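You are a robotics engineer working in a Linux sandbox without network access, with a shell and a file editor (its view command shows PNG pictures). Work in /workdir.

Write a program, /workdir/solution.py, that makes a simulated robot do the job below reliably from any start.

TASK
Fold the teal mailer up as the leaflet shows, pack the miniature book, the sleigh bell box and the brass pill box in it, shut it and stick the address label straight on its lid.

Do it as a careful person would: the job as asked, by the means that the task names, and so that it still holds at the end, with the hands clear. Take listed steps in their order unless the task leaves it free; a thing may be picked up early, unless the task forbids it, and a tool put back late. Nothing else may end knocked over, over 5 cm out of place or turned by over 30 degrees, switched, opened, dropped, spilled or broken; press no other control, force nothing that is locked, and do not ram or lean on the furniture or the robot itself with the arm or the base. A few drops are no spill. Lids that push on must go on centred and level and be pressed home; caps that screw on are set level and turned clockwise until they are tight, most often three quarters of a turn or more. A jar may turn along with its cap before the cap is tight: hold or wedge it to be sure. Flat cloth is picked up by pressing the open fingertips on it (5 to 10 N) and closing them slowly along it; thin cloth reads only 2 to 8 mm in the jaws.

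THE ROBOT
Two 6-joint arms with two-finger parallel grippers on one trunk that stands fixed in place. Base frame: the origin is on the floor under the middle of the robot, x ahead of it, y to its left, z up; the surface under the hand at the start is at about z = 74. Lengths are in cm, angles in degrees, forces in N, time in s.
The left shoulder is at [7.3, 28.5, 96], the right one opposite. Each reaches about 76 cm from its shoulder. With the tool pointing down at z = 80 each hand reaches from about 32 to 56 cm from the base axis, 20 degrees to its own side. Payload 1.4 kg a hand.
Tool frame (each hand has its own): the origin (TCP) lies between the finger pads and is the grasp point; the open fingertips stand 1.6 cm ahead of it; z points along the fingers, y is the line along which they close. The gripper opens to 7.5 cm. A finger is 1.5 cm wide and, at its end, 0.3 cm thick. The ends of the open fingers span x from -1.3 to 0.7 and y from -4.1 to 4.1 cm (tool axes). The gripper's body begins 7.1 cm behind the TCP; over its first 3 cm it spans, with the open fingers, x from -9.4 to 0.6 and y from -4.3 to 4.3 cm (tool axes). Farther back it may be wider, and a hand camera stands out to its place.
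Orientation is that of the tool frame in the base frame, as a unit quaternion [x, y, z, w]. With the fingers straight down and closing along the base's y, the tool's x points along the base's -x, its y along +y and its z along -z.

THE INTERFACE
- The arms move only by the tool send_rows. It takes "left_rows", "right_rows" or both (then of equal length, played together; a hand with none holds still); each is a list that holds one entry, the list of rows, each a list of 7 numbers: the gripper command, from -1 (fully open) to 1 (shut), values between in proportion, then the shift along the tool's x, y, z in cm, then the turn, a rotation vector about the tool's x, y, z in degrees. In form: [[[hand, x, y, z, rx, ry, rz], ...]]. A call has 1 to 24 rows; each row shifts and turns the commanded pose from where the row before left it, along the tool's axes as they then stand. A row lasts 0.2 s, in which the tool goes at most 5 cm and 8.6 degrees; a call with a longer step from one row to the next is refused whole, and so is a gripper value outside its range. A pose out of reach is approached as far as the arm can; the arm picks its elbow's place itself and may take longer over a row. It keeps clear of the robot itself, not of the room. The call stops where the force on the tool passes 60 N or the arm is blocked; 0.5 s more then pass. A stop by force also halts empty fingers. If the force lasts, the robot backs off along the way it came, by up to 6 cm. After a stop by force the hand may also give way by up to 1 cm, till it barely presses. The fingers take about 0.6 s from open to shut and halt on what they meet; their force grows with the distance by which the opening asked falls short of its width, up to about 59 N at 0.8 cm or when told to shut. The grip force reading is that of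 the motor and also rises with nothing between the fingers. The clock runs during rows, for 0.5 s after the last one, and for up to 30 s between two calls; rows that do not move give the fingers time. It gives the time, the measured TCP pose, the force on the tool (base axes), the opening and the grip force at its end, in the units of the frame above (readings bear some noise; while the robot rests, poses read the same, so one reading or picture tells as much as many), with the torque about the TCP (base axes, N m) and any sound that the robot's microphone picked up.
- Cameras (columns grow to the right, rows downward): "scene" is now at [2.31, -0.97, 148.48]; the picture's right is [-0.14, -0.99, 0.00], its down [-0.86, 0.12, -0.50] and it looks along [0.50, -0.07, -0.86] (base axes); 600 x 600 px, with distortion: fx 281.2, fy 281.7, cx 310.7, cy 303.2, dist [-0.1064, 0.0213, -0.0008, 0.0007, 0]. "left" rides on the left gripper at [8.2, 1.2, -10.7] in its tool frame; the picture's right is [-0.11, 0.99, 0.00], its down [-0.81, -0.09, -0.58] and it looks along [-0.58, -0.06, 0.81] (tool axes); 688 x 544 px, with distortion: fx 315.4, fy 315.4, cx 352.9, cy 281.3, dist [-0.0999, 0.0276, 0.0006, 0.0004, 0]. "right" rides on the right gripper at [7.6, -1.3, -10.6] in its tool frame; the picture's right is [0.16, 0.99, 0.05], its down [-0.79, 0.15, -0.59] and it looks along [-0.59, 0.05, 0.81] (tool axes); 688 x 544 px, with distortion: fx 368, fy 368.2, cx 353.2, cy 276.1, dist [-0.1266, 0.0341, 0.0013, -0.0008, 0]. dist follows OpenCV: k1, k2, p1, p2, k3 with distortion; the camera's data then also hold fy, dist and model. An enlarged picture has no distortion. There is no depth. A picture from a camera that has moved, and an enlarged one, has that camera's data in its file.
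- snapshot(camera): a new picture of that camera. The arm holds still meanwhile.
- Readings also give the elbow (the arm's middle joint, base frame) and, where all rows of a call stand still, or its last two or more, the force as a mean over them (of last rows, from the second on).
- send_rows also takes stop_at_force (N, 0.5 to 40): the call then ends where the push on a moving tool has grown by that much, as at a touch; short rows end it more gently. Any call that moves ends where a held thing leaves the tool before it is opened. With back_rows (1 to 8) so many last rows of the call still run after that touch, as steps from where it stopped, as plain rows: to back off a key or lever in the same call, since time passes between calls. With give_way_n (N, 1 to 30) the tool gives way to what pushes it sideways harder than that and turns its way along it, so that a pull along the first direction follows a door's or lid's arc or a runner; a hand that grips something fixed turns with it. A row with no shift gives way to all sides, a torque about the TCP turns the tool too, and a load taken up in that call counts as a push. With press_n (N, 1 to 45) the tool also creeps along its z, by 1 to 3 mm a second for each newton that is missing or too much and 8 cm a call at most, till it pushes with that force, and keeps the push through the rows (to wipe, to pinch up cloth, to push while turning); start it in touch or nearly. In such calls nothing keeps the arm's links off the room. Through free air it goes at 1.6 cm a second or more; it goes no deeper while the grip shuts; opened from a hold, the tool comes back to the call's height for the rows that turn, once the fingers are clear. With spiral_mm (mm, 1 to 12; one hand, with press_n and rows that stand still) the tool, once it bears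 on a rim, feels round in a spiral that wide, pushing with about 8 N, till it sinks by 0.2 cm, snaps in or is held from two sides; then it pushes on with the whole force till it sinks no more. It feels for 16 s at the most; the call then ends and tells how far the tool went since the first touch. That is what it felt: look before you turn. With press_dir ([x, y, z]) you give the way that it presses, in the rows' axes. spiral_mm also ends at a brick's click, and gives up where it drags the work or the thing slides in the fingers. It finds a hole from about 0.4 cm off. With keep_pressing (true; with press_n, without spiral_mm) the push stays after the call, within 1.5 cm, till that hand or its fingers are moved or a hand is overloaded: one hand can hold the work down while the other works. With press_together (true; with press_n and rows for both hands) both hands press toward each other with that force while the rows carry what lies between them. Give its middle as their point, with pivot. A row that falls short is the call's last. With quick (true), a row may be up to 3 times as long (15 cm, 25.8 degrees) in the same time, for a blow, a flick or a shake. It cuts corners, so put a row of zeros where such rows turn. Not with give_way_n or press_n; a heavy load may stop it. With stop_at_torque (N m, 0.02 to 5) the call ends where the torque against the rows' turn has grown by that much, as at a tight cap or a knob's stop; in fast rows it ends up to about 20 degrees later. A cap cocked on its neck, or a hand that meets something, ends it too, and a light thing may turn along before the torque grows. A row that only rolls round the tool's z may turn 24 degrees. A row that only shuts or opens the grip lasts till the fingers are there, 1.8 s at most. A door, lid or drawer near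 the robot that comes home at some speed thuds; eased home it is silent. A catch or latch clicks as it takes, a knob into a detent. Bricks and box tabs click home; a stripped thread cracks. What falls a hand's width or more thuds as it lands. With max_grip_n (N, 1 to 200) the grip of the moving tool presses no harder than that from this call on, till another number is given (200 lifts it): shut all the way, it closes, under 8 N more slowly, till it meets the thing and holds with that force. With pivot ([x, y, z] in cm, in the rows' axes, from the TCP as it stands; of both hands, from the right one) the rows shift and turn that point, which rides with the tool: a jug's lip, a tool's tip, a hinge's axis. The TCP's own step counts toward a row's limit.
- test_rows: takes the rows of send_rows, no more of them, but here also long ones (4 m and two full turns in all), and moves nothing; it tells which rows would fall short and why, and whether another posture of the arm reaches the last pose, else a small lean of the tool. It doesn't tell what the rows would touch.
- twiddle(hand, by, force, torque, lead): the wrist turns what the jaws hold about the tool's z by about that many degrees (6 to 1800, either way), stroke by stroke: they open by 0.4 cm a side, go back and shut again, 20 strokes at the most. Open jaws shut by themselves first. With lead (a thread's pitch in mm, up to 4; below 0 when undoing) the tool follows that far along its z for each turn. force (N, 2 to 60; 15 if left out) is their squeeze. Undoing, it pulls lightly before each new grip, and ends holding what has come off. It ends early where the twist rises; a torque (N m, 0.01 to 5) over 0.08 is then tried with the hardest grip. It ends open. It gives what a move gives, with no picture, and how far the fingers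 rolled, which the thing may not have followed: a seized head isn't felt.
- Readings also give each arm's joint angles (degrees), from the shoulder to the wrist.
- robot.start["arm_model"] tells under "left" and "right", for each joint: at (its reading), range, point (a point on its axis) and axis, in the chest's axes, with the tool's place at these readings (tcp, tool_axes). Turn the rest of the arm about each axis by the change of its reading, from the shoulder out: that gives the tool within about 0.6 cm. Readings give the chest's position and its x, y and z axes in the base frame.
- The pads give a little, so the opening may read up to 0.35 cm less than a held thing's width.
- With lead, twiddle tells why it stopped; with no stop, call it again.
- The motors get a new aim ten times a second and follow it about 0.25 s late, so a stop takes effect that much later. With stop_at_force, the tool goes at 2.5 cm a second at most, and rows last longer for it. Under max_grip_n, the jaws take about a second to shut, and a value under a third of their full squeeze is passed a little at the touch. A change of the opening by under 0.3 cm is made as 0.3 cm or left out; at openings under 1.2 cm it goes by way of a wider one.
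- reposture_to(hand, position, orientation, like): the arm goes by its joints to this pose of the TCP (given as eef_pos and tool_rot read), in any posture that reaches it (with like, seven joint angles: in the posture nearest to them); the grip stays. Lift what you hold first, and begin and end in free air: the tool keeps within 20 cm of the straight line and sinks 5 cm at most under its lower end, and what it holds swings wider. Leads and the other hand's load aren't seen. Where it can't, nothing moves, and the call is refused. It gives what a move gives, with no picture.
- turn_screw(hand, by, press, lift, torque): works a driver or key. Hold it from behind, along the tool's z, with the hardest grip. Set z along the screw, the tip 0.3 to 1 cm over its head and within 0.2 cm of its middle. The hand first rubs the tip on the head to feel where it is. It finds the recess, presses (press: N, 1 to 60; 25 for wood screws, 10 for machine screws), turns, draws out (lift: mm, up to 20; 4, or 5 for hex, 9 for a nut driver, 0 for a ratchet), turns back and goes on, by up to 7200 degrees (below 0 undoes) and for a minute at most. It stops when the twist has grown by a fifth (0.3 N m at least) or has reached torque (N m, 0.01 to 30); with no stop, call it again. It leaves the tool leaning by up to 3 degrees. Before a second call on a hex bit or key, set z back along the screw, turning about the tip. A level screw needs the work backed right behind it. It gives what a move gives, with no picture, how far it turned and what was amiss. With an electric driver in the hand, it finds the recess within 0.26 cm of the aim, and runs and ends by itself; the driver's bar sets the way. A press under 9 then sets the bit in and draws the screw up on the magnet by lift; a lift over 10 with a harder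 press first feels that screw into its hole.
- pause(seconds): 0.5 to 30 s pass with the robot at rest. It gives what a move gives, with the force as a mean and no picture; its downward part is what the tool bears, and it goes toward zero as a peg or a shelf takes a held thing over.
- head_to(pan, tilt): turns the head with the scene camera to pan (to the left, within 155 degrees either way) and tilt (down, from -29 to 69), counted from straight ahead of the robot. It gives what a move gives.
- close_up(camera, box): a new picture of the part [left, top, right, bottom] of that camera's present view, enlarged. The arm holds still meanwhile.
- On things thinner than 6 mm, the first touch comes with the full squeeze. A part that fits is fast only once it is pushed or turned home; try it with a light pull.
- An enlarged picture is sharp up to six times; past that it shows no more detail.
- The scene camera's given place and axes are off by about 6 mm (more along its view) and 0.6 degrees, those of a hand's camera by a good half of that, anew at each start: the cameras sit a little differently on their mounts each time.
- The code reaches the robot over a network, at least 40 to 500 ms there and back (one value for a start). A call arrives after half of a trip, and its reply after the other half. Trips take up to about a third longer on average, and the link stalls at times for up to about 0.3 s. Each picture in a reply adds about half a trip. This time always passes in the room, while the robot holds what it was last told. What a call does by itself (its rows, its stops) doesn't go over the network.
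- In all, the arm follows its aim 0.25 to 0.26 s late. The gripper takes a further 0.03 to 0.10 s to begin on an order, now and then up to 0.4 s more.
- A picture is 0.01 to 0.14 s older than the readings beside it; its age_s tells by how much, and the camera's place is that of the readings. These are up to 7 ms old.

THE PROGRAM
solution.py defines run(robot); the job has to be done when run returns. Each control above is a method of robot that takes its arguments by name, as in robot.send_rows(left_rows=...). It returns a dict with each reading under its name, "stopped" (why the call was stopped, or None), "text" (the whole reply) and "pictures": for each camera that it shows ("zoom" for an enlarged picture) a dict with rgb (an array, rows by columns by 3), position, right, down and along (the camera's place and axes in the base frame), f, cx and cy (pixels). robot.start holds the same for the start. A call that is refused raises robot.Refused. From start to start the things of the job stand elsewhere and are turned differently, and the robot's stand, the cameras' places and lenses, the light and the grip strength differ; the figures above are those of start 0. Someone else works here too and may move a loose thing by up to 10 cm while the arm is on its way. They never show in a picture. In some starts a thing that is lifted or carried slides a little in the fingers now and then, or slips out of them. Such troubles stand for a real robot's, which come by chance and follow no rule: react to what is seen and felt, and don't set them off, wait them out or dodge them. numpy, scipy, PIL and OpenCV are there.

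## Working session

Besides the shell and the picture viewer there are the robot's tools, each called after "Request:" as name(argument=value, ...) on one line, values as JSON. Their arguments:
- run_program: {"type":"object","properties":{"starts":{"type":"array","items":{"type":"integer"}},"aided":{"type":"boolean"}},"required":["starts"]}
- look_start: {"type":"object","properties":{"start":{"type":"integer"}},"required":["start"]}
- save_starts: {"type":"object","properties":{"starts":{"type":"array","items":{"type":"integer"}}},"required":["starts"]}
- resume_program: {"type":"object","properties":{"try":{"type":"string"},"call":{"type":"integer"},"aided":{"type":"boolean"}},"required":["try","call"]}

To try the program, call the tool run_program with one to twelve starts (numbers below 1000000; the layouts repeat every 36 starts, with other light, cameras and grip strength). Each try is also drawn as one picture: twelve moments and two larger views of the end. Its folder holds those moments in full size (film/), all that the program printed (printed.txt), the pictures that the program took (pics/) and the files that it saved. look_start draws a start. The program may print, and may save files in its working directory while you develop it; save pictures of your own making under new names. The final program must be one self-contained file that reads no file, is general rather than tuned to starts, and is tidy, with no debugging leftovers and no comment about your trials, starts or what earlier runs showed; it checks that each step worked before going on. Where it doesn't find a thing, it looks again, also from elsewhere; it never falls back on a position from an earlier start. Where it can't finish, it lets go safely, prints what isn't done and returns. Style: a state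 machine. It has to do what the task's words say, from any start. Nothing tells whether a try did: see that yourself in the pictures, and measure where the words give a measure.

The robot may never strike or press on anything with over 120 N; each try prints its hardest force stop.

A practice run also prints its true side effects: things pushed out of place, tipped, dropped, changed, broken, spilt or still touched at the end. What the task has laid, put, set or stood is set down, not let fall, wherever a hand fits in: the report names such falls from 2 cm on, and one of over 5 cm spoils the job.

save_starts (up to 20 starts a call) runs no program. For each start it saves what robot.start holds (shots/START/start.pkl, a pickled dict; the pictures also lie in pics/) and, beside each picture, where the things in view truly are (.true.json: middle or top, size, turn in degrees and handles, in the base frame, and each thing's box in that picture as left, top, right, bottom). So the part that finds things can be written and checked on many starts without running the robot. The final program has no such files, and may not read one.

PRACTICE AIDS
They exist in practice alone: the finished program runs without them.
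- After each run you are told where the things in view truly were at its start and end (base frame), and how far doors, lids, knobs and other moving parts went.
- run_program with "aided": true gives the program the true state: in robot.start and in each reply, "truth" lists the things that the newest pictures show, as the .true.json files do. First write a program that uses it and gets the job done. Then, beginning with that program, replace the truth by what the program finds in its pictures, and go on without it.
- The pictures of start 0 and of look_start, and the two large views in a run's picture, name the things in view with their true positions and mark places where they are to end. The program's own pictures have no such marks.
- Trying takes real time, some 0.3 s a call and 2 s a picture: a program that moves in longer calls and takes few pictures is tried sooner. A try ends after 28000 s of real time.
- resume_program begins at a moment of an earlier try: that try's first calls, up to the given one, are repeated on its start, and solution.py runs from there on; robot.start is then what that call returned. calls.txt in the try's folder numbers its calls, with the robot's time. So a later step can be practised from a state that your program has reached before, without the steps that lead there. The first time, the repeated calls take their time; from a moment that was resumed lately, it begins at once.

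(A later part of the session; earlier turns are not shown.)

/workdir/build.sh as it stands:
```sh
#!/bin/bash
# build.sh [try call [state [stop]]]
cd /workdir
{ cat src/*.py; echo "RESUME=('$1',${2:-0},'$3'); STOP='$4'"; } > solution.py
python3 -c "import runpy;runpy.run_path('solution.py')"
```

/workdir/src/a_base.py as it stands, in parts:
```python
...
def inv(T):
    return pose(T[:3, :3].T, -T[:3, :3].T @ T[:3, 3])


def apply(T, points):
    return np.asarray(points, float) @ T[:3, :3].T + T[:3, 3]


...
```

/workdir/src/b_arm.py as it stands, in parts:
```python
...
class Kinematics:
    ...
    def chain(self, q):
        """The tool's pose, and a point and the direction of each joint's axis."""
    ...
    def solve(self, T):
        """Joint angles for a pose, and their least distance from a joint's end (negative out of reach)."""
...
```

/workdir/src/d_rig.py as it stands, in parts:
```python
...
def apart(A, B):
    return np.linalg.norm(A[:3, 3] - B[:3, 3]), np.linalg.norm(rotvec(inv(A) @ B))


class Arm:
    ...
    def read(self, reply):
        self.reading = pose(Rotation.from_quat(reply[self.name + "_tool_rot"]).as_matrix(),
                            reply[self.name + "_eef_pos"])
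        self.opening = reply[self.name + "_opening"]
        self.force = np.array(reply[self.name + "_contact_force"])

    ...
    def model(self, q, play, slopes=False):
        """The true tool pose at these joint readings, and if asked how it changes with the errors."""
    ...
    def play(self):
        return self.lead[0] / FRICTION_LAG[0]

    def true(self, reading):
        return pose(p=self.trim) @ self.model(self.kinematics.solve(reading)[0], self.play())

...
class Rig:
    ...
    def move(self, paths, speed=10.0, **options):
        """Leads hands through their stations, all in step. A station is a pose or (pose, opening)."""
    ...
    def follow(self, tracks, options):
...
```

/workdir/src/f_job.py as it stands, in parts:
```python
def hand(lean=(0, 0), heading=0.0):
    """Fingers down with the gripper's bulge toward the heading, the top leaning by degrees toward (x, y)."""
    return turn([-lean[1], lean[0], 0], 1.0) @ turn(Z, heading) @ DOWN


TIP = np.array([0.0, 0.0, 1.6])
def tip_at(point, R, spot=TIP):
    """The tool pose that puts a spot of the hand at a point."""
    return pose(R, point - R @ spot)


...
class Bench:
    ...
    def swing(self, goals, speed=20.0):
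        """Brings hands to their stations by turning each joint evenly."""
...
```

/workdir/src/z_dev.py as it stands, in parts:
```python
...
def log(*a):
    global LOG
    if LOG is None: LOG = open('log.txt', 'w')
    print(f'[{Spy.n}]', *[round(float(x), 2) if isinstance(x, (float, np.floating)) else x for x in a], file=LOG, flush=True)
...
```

```bash
cd /workdir; cat > sub.py <<'E'
import glob
def sub(a,b,n=1):
    hits=[f for f in glob.glob('/workdir/src/*.py') if a in open(f).read()]
    assert len(hits)==1,(a,hits)
    s=open(hits[0]).read(); assert n==0 or s.count(a)==n,(a,s.count(a))
    open(hits[0],'w').write(s.replace(a,b))
E
python3 - <<'E'
from sub import sub
sub('''        reading = T
        for _ in range(3):
            reading = reading @ inv(self.true(reading)) @ T
        return self.kinematics.solve(reading)''','''        T = pose(p=-self.trim) @ T
        q, spare = self.kinematics.solve(T)
        for _ in range(4):
            q, spare = self.kinematics.solve(self.kinematics.chain(q + self.errors[:6])[0]
                                             @ inv(self.model(q, self.play())) @ T, self.errors[:6])
        return q, spare''')
sub("def solve(self, T):","def solve(self, T, zeros=0.0):")
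sub("tilt, roll])]","tilt, roll])] - zeros")
sub("        for _ in range(4):\n            q, spare","        for _ in range(3):\n            q, spare")
sub('''        paths = {}
        for arm, goal in goals.items():''','''        ways, rows = {}, 1
        for arm, goal in goals.items():''')
sub('''            paths[arm] = [(arm.true(arm.kinematics.chain(q)[0]), grip) for q in np.linspace(start, end, 6)[1:]]
        self.rig.move(paths, speed)''','''            ways[arm] = (start, end, grip)
            marks = [arm.at(q) for q in np.linspace(start, end, 6)]
            for A, B in zip(marks, marks[1:]):
                rows = max(rows, math.ceil(5 * max(np.divide(apart(A, B), (0.2 * speed, 7.6)))))
        self.rig.follow({arm: [(arm.at(q), grip) for q in np.linspace(start, end, rows + 1)[1:]]
                         for arm, (start, end, grip) in ways.items()}, {})''')
sub('''    def true(self, reading):
        return pose(p=self.trim) @ self.model(self.kinematics.solve(reading)[0], self.play())

    def pose(self):
        return self.true(self.reading)''','''    def at(self, q):
        return pose(p=self.trim) @ self.model(q, self.play())

    def pose(self):
        return self.at(self.kinematics.solve(self.reading)[0])''')
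sub("traceback.format_exc()[-900:]","'\\n'.join(l for l in traceback.format_exc().splitlines() if l.strip(' ~^'))[-700:]")
E
./build.sh
```

```text
(no output)
```

Request:
run_program(starts=[15], aided=true)

```text
start 15: the program ran to its end; ended at 137 s after 104 calls; force stops 0; side effects: order box is still touched; picture: runs/010_start15/film.png
truly, at the start (base frame, cm): teal mailer middle [42.3, 0.6, 74.4], turned -102.0 degrees; miniature book middle [30.2, -32.8, 75.7], turned 15.0 degrees; teal mailer inside top [42.7, 0.6, 74.5], turned -102.0 degrees; sleigh bell box middle [31.5, -45.4, 75.8], turned -6.0 degrees; brass pill box middle [34.5, -39.5, 75.7], turned -63.0 degrees; address label middle [44.6, 35.9, 81.7], turned -89.0 degrees; order tray middle [32.0, -39.6, 74.9], turned -169.0 degrees; teal mailer right inner wall middle [38.1, -18.8, 74.4], turned to 0.0 degrees (shut 90.0, open 0.0); label feeder middle [48.3, 35.9, 78.0], turned -89.0 degrees; teal mailer right wall top middle [38.8, -15.5, 74.4], turned to 0.0 degrees (shut 90.0, open 0.0); teal mailer right front ear middle [31.0, -9.3, 74.4], turned to -0.0 degrees (shut 90.0, open 0.0); teal mailer right outer wall middle [39.6, -12.1, 74.4], turned to -0.0 degrees (shut 90.0, open 0.0); teal mailer left inner wall middle [46.5, 20.1, 74.4], turned to 0.0 degrees (shut 90.0, open 0.0); teal mailer right back ear middle [48.5, -13.1, 74.4], turned to 0.0 degrees (shut 90.0, open 0.0); teal mailer left front ear middle [36.2, 14.4, 74.4], turned to -0.0 degrees (shut 90.0, open 0.0); mailing carton left flap middle [62.1, 33.3, 83.6], turned to 7.0 degrees (shut -90.0, open 60.0)
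truly, at the end (base frame, cm): teal mailer middle [42.7, -0.2, 74.4], turned -101.0 degrees; miniature book middle [30.2, -32.8, 75.7], turned 15.0 degrees; teal mailer inside top [43.1, -0.3, 74.5], turned -101.0 degrees; sleigh bell box middle [31.5, -45.4, 75.8], turned -6.0 degrees; brass pill box middle [34.5, -39.5, 75.7], turned -63.0 degrees; teal mailer left outer wall middle [45.2, 12.5, 74.4], turned to 0.0 degrees (shut 90.0, open 0.0); teal mailer front wall middle [33.8, 1.6, 74.4], turned to 0.0 degrees (shut 90.0, open 0.0); teal mailer left wall top middle [45.9, 16.0, 74.4], turned to -0.0 degrees (shut 90.0, open 0.0); teal mailer left front ear middle [36.3, 13.4, 74.4], turned to 0.0 degrees (shut 90.0, open 0.0); teal mailer right front ear middle [31.5, -10.3, 74.4], turned to 0.0 degrees (shut 90.0, open 0.0); teal mailer left back ear middle [53.8, 9.9, 74.4], turned to 0.0 degrees (shut 90.0, open 0.0); teal mailer left inner wall middle [46.6, 19.3, 74.4], turned to -0.0 degrees (shut 90.0, open 0.0); teal mailer back wall middle [51.6, -2.0, 74.4], turned to -0.0 degrees (shut 90.0, open 0.0); teal mailer right outer wall middle [40.1, -13.0, 74.4], turned to 0.0 degrees (shut 90.0, open 0.0); teal mailer right wall top middle [39.4, -16.4, 74.4], turned to -0.0 degrees (shut 90.0, open 0.0); teal mailer left lid wing middle [62.5, 7.1, 74.4], turned to 0.0 degrees (shut 90.0, open 0.0)
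truly, parts that move: teal mailer right inner wall turns from 90 (shut) to 0 (open) degrees: 0 at the start, 0 to 0 on the way, 0 at the end; teal mailer right wall top turns from 90 (shut) to 0 (open) degrees: 0 at the start, 0 to 0 on the way, -0 at the end; teal mailer right front ear turns from 90 (shut) to 0 (open) degrees: -0 at the start, -0 to -0 on the way, 0 at the end; teal mailer right outer wall turns from 90 (shut) to 0 (open) degrees: -0 at the start, -0 to -0 on the way, 0 at the end; teal mailer left inner wall turns from 90 (shut) to 0 (open) degrees: 0 at the start, 0 to 0 on the way, -0 at the end; teal mailer right back ear turns from 90 (shut) to 0 (open) degrees: 0 at the start, 0 to 0 on the way, 0 at the end; teal mailer left front ear turns from 90 (shut) to 0 (open) degrees: -0 at the start, -0 to -0 on the way, 0 at the end; mailing carton left flap turns from -90 (shut) to 60 (open) degrees: 7 at the start, 7 to 7 on the way, 7 at the end
```

```bash
/workdir/lg
```

```text
08:29:09
runs/010_start15
[0] STATE find_blank cpu 0.36
[5] STATE calibrate cpu 0.72
[35] [ 0.15  0.29 -0.26] [-0.16  0.61 -0.63  2.97 -1.52  0.1  -0.1   0.04  0.08 -0.18 -0.48 -0.05  0.08 -0.03  0.28 -0.08  0.04 -0.   -0.06 -0.12 -0.06 -0.06 -0.02  0.24 -0.25 -0.15  0.14 -0.7  -0.02 -0.08 -0.2  -0.02]
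[66] [ 0.68  0.34 -0.49] [ 0.25  0.47  0.9  -3.08 -0.8   2.13  0.16 -0.07 -0.19 -0.31 -0.17 -0.06 -0.03 -0.11  0.3  -0.23  0.04  0.06 -0.15  0.14  0.19 -0.01  0.03 -1.4  -0.45  0.25 -0.31 -1.21  0.03 -0.27  0.4  -0.05]
[68] STATE try1 cpu 2.71
[69] start  ([42.3, 0.6, 74.4], -102.0, 0) | [-32.39 -16.13  24.08] [-0.19 -0.17 -0.27] | [37.88 -1.78 23.5 ] [0.02 0.17 0.29]
[69] [41.72  0.77 74.65] [  -0.    -0.  -101.8]
[74] touch  ([42.4, 0.5, 74.4], -102.0, 0) | [-6.77 -1.05  0.09] [-0.22  0.05 -1.08] | [  5.07 -14.08  -0.09] [-0.06  0.1  -0.91]
[76] STATE try2 cpu 2.83
[79] (-12, -0.1)  ([42.5, -0.1, 74.4], -102.0, 0) | [-6.24 -0.87 -0.11] [-0.68 -0.13 -2.86] | [  4.82 -12.16  -0.05] [ 0.17  0.17 -0.05]
[82] (-11.5, 0)  ([42.7, -0.2, 74.4], -101.0, 0) | [-6.16 -0.74 -0.1 ] [-0.76 -0.26 -2.86] | [  5.   -11.82  -0.1 ] [-0.    0.31  0.09]
[85] (-11.5, 1)  ([42.7, -0.2, 74.4], -101.0, 0) | [-6.16 -0.74 -0.1 ] [-0.76 -0.26 -2.86] | [  5.08 -11.72   0.77] [-0.08  0.21  0.23]
[88] (-11.3, 2)  ([42.7, -0.2, 74.4], -101.0, 0) | [-6.16 -0.74 -0.1 ] [-0.76 -0.26 -2.86] | [  4.97 -11.47   1.79] [0.03 0.17 0.2 ]
[91] (-10, 3)  ([42.7, -0.2, 74.4], -101.0, 0) | [-6.16 -0.74 -0.1 ] [-0.76 -0.26 -2.86] | [  5.01 -10.14   2.98] [-0.01  0.13  0.02]
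[94] (-7, 3)  ([42.7, -0.2, 74.4], -101.0, 0) | [-6.16 -0.74 -0.1 ] [-0.76 -0.26 -2.86] | [ 4.96 -7.07  3.  ] [ 0.03  0.06 -0.01]
[97] (-12, 3)  ([42.7, -0.2, 74.4], -101.0, 0) | [-6.15 -0.73 -0.1 ] [-0.77 -0.26 -2.86] | [  5.16 -11.93   3.01] [-0.16 -0.07 -0.01]
[100] (-5, 3)  ([42.7, -0.2, 74.4], -101.0, 0) | [-6.15 -0.73 -0.1 ] [-0.77 -0.26 -2.86] | [ 4.82 -5.21  2.96] [0.18 0.21 0.04]
[103] (-12, 3)  ([42.7, -0.2, 74.4], -101.0, 0) | [-6.15 -0.73 -0.1 ] [-0.77 -0.26 -2.86] | [  5.27 -11.8    2.98] [-0.26 -0.21  0.02]
[104] END None
```

```bash
cd /workdir; cat >> src/y_try.py <<'E'
    def stiff(self):
        M = self.mailer.T; R = self.rig.right; rows=[]
        for lean,head in (((0,0),130),((25,0),90),((0,-25),180)):
            Rr = hand(lean, head)
            self.swing({R: (M @ tip_at((14, -15, 3), Rr), 0)})
            for p in ((0,0,0),(0,0,-1),(0,0,-2),(0,0,-3),(0,0,-4),(1,0,-4),(-1,0,-4),(0,1,-4),(0,-1,-4),(0,0,-3),(0,0,-2),(0,0,-1),(0,0,3)):
                r=self.rig.move({R: [M @ tip_at(np.add(p,(14,-15,0)), Rr)]*8}, 4)
                q=R.kinematics.solve(R.reading)[0]; qc=R.kinematics.solve(R.command)[0]; T,P,A=R.kinematics.chain(q)
                F=np.array(r['right_mean force']); tau=(np.cross(T[:3,3]-P,F)/100*A).sum(1)+A@r['right_moment']
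                log(p,qc-q,-tau,F,apply(inv(M)@R.pose(),TIP)); rows.append((qc-q,-tau))
        d,t=np.array(rows).transpose(1,0,2); log('K',np.degrees((d*t).sum(0)/(d*d).sum(0)))
E
./build.sh 010_start15 68 stiff
```

```text
(no output)
```

Request:
resume_program(try="010_start15", call=68, aided=true)

```text
start 15: the program ran to its end; ended at 114 s after 6 calls; force stops 0; side effects: none; picture: runs/011_start15/film.png
truly, at the start (base frame, cm): teal mailer middle [42.3, 0.6, 74.4], turned -102.0 degrees; miniature book middle [30.2, -32.8, 75.7], turned 15.0 degrees; teal mailer inside top [42.7, 0.6, 74.5], turned -102.0 degrees; sleigh bell box middle [31.5, -45.4, 75.8], turned -6.0 degrees; brass pill box middle [34.5, -39.5, 75.7], turned -63.0 degrees; address label middle [44.6, 35.9, 81.7], turned -89.0 degrees; order tray middle [32.0, -39.6, 74.9], turned -169.0 degrees; teal mailer right inner wall middle [38.1, -18.8, 74.4], turned to 0.0 degrees (shut 90.0, open 0.0); label feeder middle [48.3, 35.9, 78.0], turned -89.0 degrees; teal mailer right wall top middle [38.8, -15.5, 74.4], turned to 0.0 degrees (shut 90.0, open 0.0); teal mailer right front ear middle [31.0, -9.3, 74.4], turned to -0.0 degrees (shut 90.0, open 0.0); teal mailer right outer wall middle [39.6, -12.1, 74.4], turned to -0.0 degrees (shut 90.0, open 0.0); teal mailer left inner wall middle [46.5, 20.1, 74.4], turned to 0.0 degrees (shut 90.0, open 0.0); teal mailer right back ear middle [48.5, -13.1, 74.4], turned to 0.0 degrees (shut 90.0, open 0.0); teal mailer left front ear middle [36.2, 14.4, 74.4], turned to -0.0 degrees (shut 90.0, open 0.0); mailing carton left flap middle [62.1, 33.3, 83.6], turned to 7.0 degrees (shut -90.0, open 60.0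)
truly, at the end (base frame, cm): teal mailer middle [42.3, 0.6, 74.4], turned -102.0 degrees; miniature book middle [30.2, -32.8, 75.7], turned 15.0 degrees; teal mailer inside top [42.7, 0.6, 74.5], turned -102.0 degrees; address label middle [44.6, 35.9, 81.7], turned -89.0 degrees; teal mailer right front ear middle [31.0, -9.3, 74.4], turned to -0.0 degrees (shut 90.0, open 0.0); teal mailer right outer wall middle [39.6, -12.1, 74.4], turned to -0.0 degrees (shut 90.0, open 0.0); teal mailer right wall top middle [38.8, -15.5, 74.4], turned to 0.0 degrees (shut 90.0, open 0.0); teal mailer front wall middle [33.5, 2.6, 74.4], turned to 0.0 degrees (shut 90.0, open 0.0); teal mailer right inner wall middle [38.1, -18.8, 74.4], turned to 0.0 degrees (shut 90.0, open 0.0); teal mailer right back ear middle [48.5, -13.1, 74.4], turned to 0.0 degrees (shut 90.0, open 0.0); label feeder middle [48.3, 35.9, 78.0], turned -89.0 degrees; teal mailer left front ear middle [36.2, 14.4, 74.4], turned to -0.0 degrees (shut 90.0, open 0.0); teal mailer back wall middle [51.2, -1.3, 74.4], turned to -0.0 degrees (shut 90.0, open 0.0); order tray middle [32.0, -39.6, 74.9], turned -169.0 degrees; teal mailer left outer wall middle [45.1, 13.4, 74.4], turned to -0.0 degrees (shut 90.0, open 0.0); teal mailer left inner wall middle [46.5, 20.1, 74.4], turned to 0.0 degrees (shut 90.0, open 0.0)
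truly, parts that move: teal mailer right inner wall turns from 90 (shut) to 0 (open) degrees: 0 at the start, 0 to 0 on the way, 0 at the end; teal mailer right wall top turns from 90 (shut) to 0 (open) degrees: 0 at the start, 0 to 0 on the way, 0 at the end; teal mailer right front ear turns from 90 (shut) to 0 (open) degrees: -0 at the start, -0 to -0 on the way, -0 at the end; teal mailer right outer wall turns from 90 (shut) to 0 (open) degrees: -0 at the start, -0 to -0 on the way, -0 at the end; teal mailer left inner wall turns from 90 (shut) to 0 (open) degrees: 0 at the start, 0 to 0 on the way, 0 at the end; teal mailer right back ear turns from 90 (shut) to 0 (open) degrees: 0 at the start, 0 to 0 on the way, 0 at the end; teal mailer left front ear turns from 90 (shut) to 0 (open) degrees: -0 at the start, -0 to -0 on the way, -0 at the end; mailing carton left flap turns from -90 (shut) to 60 (open) degrees: 7 at the start, 7 to 7 on the way, 7 at the end
```

```bash
/workdir/lg
```

```text
08:31:17
runs/011_start15
[68] STATE stiff cpu 0.37
[70] (0, 0, 0) [-0.13  0.3   0.4  -0.84  0.22 -0.11] [ 0.12  0.38  0.21 -0.06 -0.01  0.03] [ 0.44 -0.25  1.46] [ 14.09 -15.22   0.06]
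[71] (0, 0, -1) [ 0.02  1.77  0.25 -1.92  0.2  -0.08] [ 0.01  2.04  0.21 -0.85  0.07 -0.05] [-1.9  -1.69  9.15] [ 14.14 -15.18  -0.23]
[72] (0, 0, -2) [-0.04  3.3   0.75 -4.21  0.22 -0.14] [-0.02  3.36  0.1  -1.76  0.12  0.01] [-3.3  -3.19 16.1 ] [ 14.12 -15.23  -0.25]
[73] (0, 0, -3) [-0.04  4.76  1.41 -6.74  0.19 -0.13] [ 0.15  5.19  1.12 -1.89  0.09  0.  ] [-2.67 -3.28 22.41] [ 14.1  -15.23  -0.26]
[74] TEXT ["right hand out of reach, approached as far as the arm can: row 1 (row 1: the arm would meet the robot's body; short by 0.5 cm and 0.0 degrees)"]
[74] Traceback (most recent call last):
  File "solution.py", line 795, in run
    state = getattr(job, state)()
  File "solution.py", line 728, in stiff
    r=self.rig.move({R: [M @ tip_at(np.add(p,(14,-15,0)), Rr)]*8}, 4)
  File "solution.py", line 321, in move
    return self.follow({arm: track[1:] for arm, track in tracks.items()}, options)
  File "solution.py", line 338, in follow
    raise Trouble(f"a move was cut short ({reply['stopped']})")
<run_path>.Trouble: a move was cut short (None)
```

```bash
cd /workdir; sed -i 's/(14, -15, 3)/(18, -9, 3)/; s/(14,-15,0)/(18,-9,0)/; s/(0,0,-4),(1,0,-4),(-1,0,-4),(0,1,-4),(0,-1,-4),(0,0,-3)/(1.5,0,-3),(-1.5,0,-3),(0,1.5,-3),(0,-1.5,-3)/; s/right_mean force/right_contact_force/' src/y_try.py; ./build.sh 010_start15 68 stiff
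```

```text
(no output)
```

Request:
resume_program(try="010_start15", call=68, aided=true)

```text
start 15: the program ran to its end; ended at 202 s after 37 calls; force stops 0; side effects: none; picture: runs/012_start15/film.png
truly, at the start (base frame, cm): teal mailer middle [42.3, 0.6, 74.4], turned -102.0 degrees; miniature book middle [30.2, -32.8, 75.7], turned 15.0 degrees; teal mailer inside top [42.7, 0.6, 74.5], turned -102.0 degrees; sleigh bell box middle [31.5, -45.4, 75.8], turned -6.0 degrees; brass pill box middle [34.5, -39.5, 75.7], turned -63.0 degrees; address label middle [44.6, 35.9, 81.7], turned -89.0 degrees; order tray middle [32.0, -39.6, 74.9], turned -169.0 degrees; teal mailer right inner wall middle [38.1, -18.8, 74.4], turned to 0.0 degrees (shut 90.0, open 0.0); label feeder middle [48.3, 35.9, 78.0], turned -89.0 degrees; teal mailer right wall top middle [38.8, -15.5, 74.4], turned to 0.0 degrees (shut 90.0, open 0.0); teal mailer right front ear middle [31.0, -9.3, 74.4], turned to -0.0 degrees (shut 90.0, open 0.0); teal mailer right outer wall middle [39.6, -12.1, 74.4], turned to -0.0 degrees (shut 90.0, open 0.0); teal mailer left inner wall middle [46.5, 20.1, 74.4], turned to 0.0 degrees (shut 90.0, open 0.0); teal mailer right back ear middle [48.5, -13.1, 74.4], turned to 0.0 degrees (shut 90.0, open 0.0); teal mailer left front ear middle [36.2, 14.4, 74.4], turned to -0.0 degrees (shut 90.0, open 0.0); mailing carton left flap middle [62.1, 33.3, 83.6], turned to 7.0 degrees (shut -90.0, open 60.0)
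truly, at the end (base frame, cm): teal mailer middle [42.3, 0.6, 74.4], turned -102.0 degrees; miniature book middle [30.2, -32.8, 75.7], turned 15.0 degrees; teal mailer inside top [42.7, 0.6, 74.5], turned -102.0 degrees; address label middle [44.6, 35.9, 81.7], turned -89.0 degrees; teal mailer right front ear middle [31.0, -9.3, 74.4], turned to -0.0 degrees (shut 90.0, open 0.0); teal mailer right wall top middle [38.8, -15.5, 74.4], turned to 0.0 degrees (shut 90.0, open 0.0); teal mailer right inner wall middle [38.1, -18.8, 74.4], turned to 0.0 degrees (shut 90.0, open 0.0); teal mailer right outer wall middle [39.6, -12.1, 74.4], turned to -0.0 degrees (shut 90.0, open 0.0); teal mailer front wall middle [33.5, 2.6, 74.4], turned to 0.0 degrees (shut 90.0, open 0.0); teal mailer right back ear middle [48.5, -13.1, 74.4], turned to 0.0 degrees (shut 90.0, open 0.0); order tray middle [32.0, -39.6, 74.9], turned -169.0 degrees; teal mailer back wall middle [51.2, -1.3, 74.4], turned to -0.0 degrees (shut 90.0, open 0.0); label feeder middle [48.3, 35.9, 78.0], turned -89.0 degrees; teal mailer right lid wing middle [57.6, -14.0, 74.4], turned to 0.0 degrees (shut 90.0, open 0.0); teal mailer left front ear middle [36.2, 14.4, 74.4], turned to -0.0 degrees (shut 90.0, open 0.0); teal mailer left inner wall middle [46.5, 20.1, 74.4], turned to 0.0 degrees (shut 90.0, open 0.0)
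truly, parts that move: teal mailer right inner wall turns from 90 (shut) to 0 (open) degrees: 0 at the start, 0 to 0 on the way, 0 at the end; teal mailer right wall top turns from 90 (shut) to 0 (open) degrees: 0 at the start, 0 to 0 on the way, 0 at the end; teal mailer right front ear turns from 90 (shut) to 0 (open) degrees: -0 at the start, -0 to -0 on the way, -0 at the end; teal mailer right outer wall turns from 90 (shut) to 0 (open) degrees: -0 at the start, -0 to -0 on the way, -0 at the end; teal mailer left inner wall turns from 90 (shut) to 0 (open) degrees: 0 at the start, 0 to 0 on the way, 0 at the end; teal mailer right back ear turns from 90 (shut) to 0 (open) degrees: 0 at the start, 0 to 0 on the way, 0 at the end; teal mailer left front ear turns from 90 (shut) to 0 (open) degrees: -0 at the start, -0 to -0 on the way, -0 at the end; mailing carton left flap turns from -90 (shut) to 60 (open) degrees: 7 at the start, 7 to 7 on the way, 7 at the end
```

```bash
/workdir/lg
```

```text
08:33:30
runs/012_start15
[68] STATE stiff cpu 0.3
[70] (0, 0, 0) [-0.17  0.52  0.13 -0.55  0.12 -0.32] [ 0.11  0.64  0.48  0.   -0.02  0.05] [ 0.8 -0.1  2.1] [18.03 -9.24  0.08]
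[71] (0, 0, -1) [-0.06  1.69  0.35 -1.95  0.12 -0.32] [ 0.3   1.86 -0.09 -1.05 -0.13  0.08] [-2.  -2.6  8.9] [18.06 -9.21 -0.21]
[72] (0, 0, -2) [-0.13  3.37  0.58 -3.86  0.12 -0.28] [-0.07  3.6   0.57 -1.44  0.06  0.03] [-3.1 -1.8 15.6] [18.02 -9.24 -0.24]
[73] (0, 0, -3) [-0.16  4.74  1.28 -6.42  0.14 -0.3 ] [ 0.07  5.28  0.83 -2.11 -0.05  0.02] [-4.3 -3.  22.7] [17.99 -9.27 -0.24]
[74] (1.5, 0, -3) [-0.7   4.16  1.82 -5.21  2.32 -1.14] [-0.77  5.68  3.24 -0.61  0.65 -0.26] [ 0.1  3.7 20.6] [18.1  -9.19 -0.25]
[75] (-1.5, 0, -3) [ 0.57  4.15  0.91 -8.04 -1.04  0.58] [ 0.6   4.98  1.07 -1.93 -0.33  0.12] [-1.8 -3.7 20.7] [17.87 -9.3  -0.21]
[76] (0, 1.5, -3) [-0.72  3.87  1.19 -8.35  2.03 -0.82] [-0.91  4.98  1.61 -1.63  0.63 -0.19] [-2.9  2.1 19.9] [18.03 -9.13 -0.24]
[77] (0, -1.5, -3) [ 0.62  3.84  2.41 -5.89 -0.96  0.75] [ 0.71  5.6   3.06 -0.68 -0.39  0.14] [ 2.6 -1.4 20.4] [17.93 -9.37 -0.23]
[78] (0, 0, -2) [-0.41  2.1   0.99 -4.49 -0.19 -0.52] [-0.27  2.82  0.12 -1.51  0.19 -0.09] [-3.6 -0.9 13.2] [17.97 -9.23 -0.23]
[79] (0, 0, -1) [-0.43  0.61  0.47 -2.23  0.2  -0.25] [-0.26  1.57  1.28  0.18  0.15 -0.08] [0.9 1.8 4.6] [18.01 -9.2  -0.21]
[80] (0, 0, 3) [-0.16 -0.4  -0.17  0.08  0.24 -0.08] [-0.03 -0.38 -0.27  0.01  0.08 -0.05] [-0.3  0.1 -1.3] [18.02 -8.99  3.  ]
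[82] (0, 0, 0) [ 0.01  0.58 -0.04 -0.38 -0.25  0.34] [ 0.13  0.31  0.35  0.1   0.02 -0.01] [ 0.7 -0.2  0.9] [18.15 -9.15  0.04]
[83] (0, 0, -1) [ 0.45  2.11  0.18 -2.31  0.44  0.3 ] [ 0.44  1.82 -0.29 -0.73  0.46  0.09] [-3.  -3.8 10. ] [18.12 -9.16 -0.15]
[84] (0, 0, -2) [ 1.26  3.81  0.36 -4.51  1.7   0.31] [ 1.8   4.71  0.49 -1.17  0.69  0.04] [-3.7 -9.6 23.3] [18.13 -9.13 -0.18]
[85] (0, 0, -3) [ 2.1   5.3   0.31 -6.55  3.03  0.27] [ 2.58  6.18  0.2  -1.8   0.95  0.09] [ -5.6 -14.1  31.7] [18.19 -9.22 -0.33]
[86] (1.5, 0, -3) [ 0.92  3.72  0.91 -4.02  5.56 -0.96] [ 0.97  4.85  1.42 -0.57  1.39 -0.24] [-1.8 -4.8 21.9] [18.23 -9.12 -0.22]
[87] (-1.5, 0, -3) [ 3.7   5.64  0.17 -9.74  2.29  1.42] [ 4.49  7.24  0.82 -1.77  0.01  0.38] [ -3.8 -20.9  34.8] [18.11 -9.18 -0.32]
[88] (0, 1.5, -3) [ 1.87  4.62 -0.21 -8.26  4.59 -1.11] [ 2.32  5.41 -0.1  -2.04  1.03 -0.05] [ -5.2 -12.3  28.1] [18.08 -9.08 -0.19]
[89] (0, -1.5, -3) [ 2.94  4.85  1.46 -5.76  2.83  1.  ] [ 4.35  6.97  2.19 -0.64  0.11  0.37] [  0.1 -19.2  31.6] [18.14 -9.13 -0.23]
[90] (0, 0, -2) [ 1.74  2.88 -0.01 -4.27  2.37 -0.49] [ 1.33  3.3  -0.47 -1.38  0.64  0.  ] [-4.7 -8.1 18.4] [18.12 -9.13 -0.18]
[91] (0, 0, -1) [ 1.01  0.9  -0.02 -2.17  1.69 -0.52] [ 1.14  1.91  0.46 -0.31  0.1   0.02] [-0.5 -4.9  8.8] [18.11 -9.13 -0.14]
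[92] (0, 0, 3) [ 0.19 -0.45 -0.31  0.4   0.61 -0.02] [-0.07 -0.54 -0.55 -0.13 -0.07  0.06] [-0.7 -0.2 -1.8] [17.97 -8.97  3.04]
[94] (0, 0, 0) [ 0.05 -0.05  0.18 -0.15  0.1   0.09] [-0.01  0.53  0.34  0.04 -0.06  0.04] [0.2 0.1 2. ] [18.17 -9.06 -0.15]
[95] (0, 0, -1) [-0.39  1.7   0.38 -2.36 -1.09  0.06] [-0.4   2.43  0.57 -0.33 -0.58  0.02] [-3.1 -0.4 11.1] [18.27 -8.99 -0.2 ]
[96] (0, 0, -2) [-1.22  3.51  0.36 -4.29 -2.46  0.01] [-1.53  4.3   0.61 -0.93 -0.75  0.02] [-8.7  0.7 21.1] [18.25 -9.02 -0.23]
[97] (0, 0, -3) [-2.03  4.93  0.48 -6.5  -3.89  0.03] [-2.82  6.37  0.63 -1.41 -0.89 -0.1 ] [-15.2   1.8  31.3] [18.3  -9.06 -0.37]
[98] (1.5, 0, -3) [-2.96  4.69  1.31 -5.49 -2.99 -0.62] [-3.9   6.35  1.22 -0.86 -0.21 -0.29] [-17.5   5.5  30.3] [18.21 -9.1  -0.35]
[99] (-1.5, 0, -3) [-1.84  4.28  0.08 -8.57 -5.13  0.92] [-2.43  5.29 -0.03 -1.9  -0.9   0.02] [-13.6   1.   27.4] [18.18 -9.08 -0.26]
[100] (0, 1.5, -3) [ -3.54   4.9    1.03 -10.2   -2.66  -1.24] [-4.67  7.42  1.44 -1.35 -0.07 -0.37] [-19.9   6.8  34.2] [18.22 -9.04 -0.34]
[101] (0, -1.5, -3) [-1.01  3.34  0.83 -3.55 -6.02  1.15] [-1.02  4.54  1.12 -0.63 -1.44  0.29] [-5.7  0.2 21.3] [18.21 -9.13 -0.3 ]
[102] (0, 0, -2) [-1.86  2.42  0.19 -4.31 -3.6  -0.54] [-1.98  3.64  0.44 -0.76 -0.33 -0.22] [-10.    2.2  17.6] [18.14 -9.15 -0.26]
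[103] (0, 0, -1) [-1.    0.87  0.06 -2.25 -1.72 -0.02] [-1.25  1.79  0.54 -0.22  0.07 -0.04] [-4.6  2.2  8.1] [18.17 -9.09 -0.21]
[104] (0, 0, 3) [-0.04 -0.1  -0.35  0.03 -0.35  0.18] [-0.06 -0.05 -0.04  0.02  0.03 -0.01] [-0.2  0.1 -0.3] [18.1  -8.95  3.1 ]
[104] K [72.06 73.57 72.72 11.75 11.53 12.24]
[105] END None
```

```bash
cd /workdir && ls && wc -l src/*.py && cat build.sh lg sub.py && cat src/a_base.py src/b_arm.py
```

```text
build.sh
cal1.py
cal2.py
cal3.py
cal4.py
exp1.py
exp2.py
exp3.py
geo.py
lg
mont.py
pics
runs
shots
solution.py
src
start0
sub.py
tips.py
top.py
tr.py
   41 src/a_base.py
   50 src/b_arm.py
  101 src/c_model.py
  173 src/d_rig.py
  224 src/e_vision.py
  110 src/f_job.py
   33 src/y_try.py
   68 src/z_dev.py
  800 total
#!/bin/bash
# build.sh [try call [state [stop]]]
cd /workdir
{ cat src/*.py; echo "RESUME=('$1',${2:-0},'$3'); STOP='$4'"; } > solution.py
python3 -c "import runpy;runpy.run_path('solution.py')"
#!/bin/bash
cd /workdir; date +%T; n=$(ls runs | tail -1 | cut -c1-3); for d in runs/${n}_*; do echo $d; grep -v ' miss \[' $d/log.txt | tail -${1:-60} | cut -c1-${2:-230}; done
import glob
def sub(a,b,n=1):
    hits=[f for f in glob.glob('/workdir/src/*.py') if a in open(f).read()]
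    assert len(hits)==1,(a,hits)
    s=open(hits[0]).read(); assert n==0 or s.count(a)==n,(a,s.count(a))
    open(hits[0],'w').write(s.replace(a,b))
import math

import numpy as np
import cv2
from scipy.spatial.transform import Rotation
from scipy.optimize import least_squares

HANDS = ("left", "right")
X, Y, Z = np.eye(3)


def unit(v):
    v = np.asarray(v, float)
    return v / np.linalg.norm(v)


def turn(axis, degrees):
    return cv2.Rodrigues(np.radians(degrees) * np.asarray(axis, float))[0]


def rotvec(R):
    return np.degrees(Rotation.from_matrix(R[:3, :3]).as_rotvec())


def pose(R=np.eye(3), p=(0, 0, 0)):
    T = np.eye(4)
    T[:3, :3], T[:3, 3] = R, p
    return T


def inv(T):
    return pose(T[:3, :3].T, -T[:3, :3].T @ T[:3, 3])


def apply(T, points):
    return np.asarray(points, float) @ T[:3, :3].T + T[:3, 3]


def about(point, axis, degrees):
    R = turn(axis, degrees)
    return pose(R, point - R @ np.asarray(point, float))


DOWN = np.diag([-1.0, 1.0, -1.0])


class Kinematics:
    """One arm's chain (a swivel, three pitch joints, a side tilt, a roll), sized from the robot's model."""

    def __init__(self, start, hand):
        model = start["arm_model"][hand]
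        used = [i for i, (low, high) in enumerate(model["range"]) if high > low]
        points = np.array(model["point"])[used] + start["chest position"]
        at, tilt_axis = np.array(model["at"])[used], unit(model["axis"][used[4]])
        self.range = np.array(model["range"])[used]
        self.range[4] -= self.range[4].mean()
        self.base = np.r_[points[0, :2], points[1, 2]]
        wrist = points[4] + tilt_axis * ((points[3] - points[4]) @ tilt_axis)
        self.lengths = np.linalg.norm(np.diff([self.base, *points[1:4], wrist], axis=0), axis=1)
        self.crook = np.degrees(np.arccos(unit(points[3] - points[2])[2])) - at[1] - at[2]
        self.wrist = np.array(model["tool_axes"]) @ (wrist - model["tcp"] - start["chest position"])

    def chain(self, q):
        """The tool's pose, and a point and the direction of each joint's axis."""
        swivel = turn(Z, q[0])
        pitches = np.radians([90, q[1], q[1] + q[2] + self.crook, q[1] + q[2] + q[3]])
        links = self.lengths[:, None] * (np.outer(np.sin(pitches), swivel[:, 0]) + np.outer(np.cos(pitches), Z))
        joints = self.base + np.cumsum(links, axis=0)
        R = swivel @ turn(Y, q[1] + q[2] + q[3]) @ turn(X, q[4])
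        axes = np.array([Z, swivel[:, 1], swivel[:, 1], swivel[:, 1], R[:, 0], R[:, 2]])
        R = R @ turn(Z, q[5])
        return pose(R, joints[3] - R @ self.wrist), np.array([self.base, *joints, joints[3]]), axes

    def solve(self, T, zeros=0.0):
        """Joint angles for a pose, and their least distance from a joint's end (negative out of reach)."""
        wrist = apply(T, self.wrist) - self.base
        swivel = math.degrees(math.atan2(wrist[1], wrist[0]))
        R = turn(Z, -swivel) @ T[:3, :3]
        pitch = math.pi - math.atan2(R[0, 2], -R[2, 2])
        tilt = -math.asin(max(-1.0, min(1.0, R[1, 2])))
        roll = math.atan2(R[1, 0], R[1, 1])
        offset, upper, fore, neck = self.lengths
        out = math.hypot(wrist[0], wrist[1]) - offset - neck * math.sin(pitch)
        up = wrist[2] - neck * math.cos(pitch)
        stretch = (out * out + up * up - upper * upper - fore * fore) / (2 * upper * fore)
        elbow = math.acos(max(-1.0, min(1.0, stretch)))
        shoulder = math.atan2(out, up) - math.atan2(fore * math.sin(elbow), upper + fore * math.cos(elbow))
        elbow -= math.radians(self.crook)
        q = np.r_[swivel, np.degrees([shoulder, elbow, pitch - shoulder - elbow, tilt, roll])] - zeros
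        spare = min((q - self.range[:, 0]).min(), (self.range[:, 1] - q).min(), 200 * (1 - abs(stretch)))
        return q, spare
```

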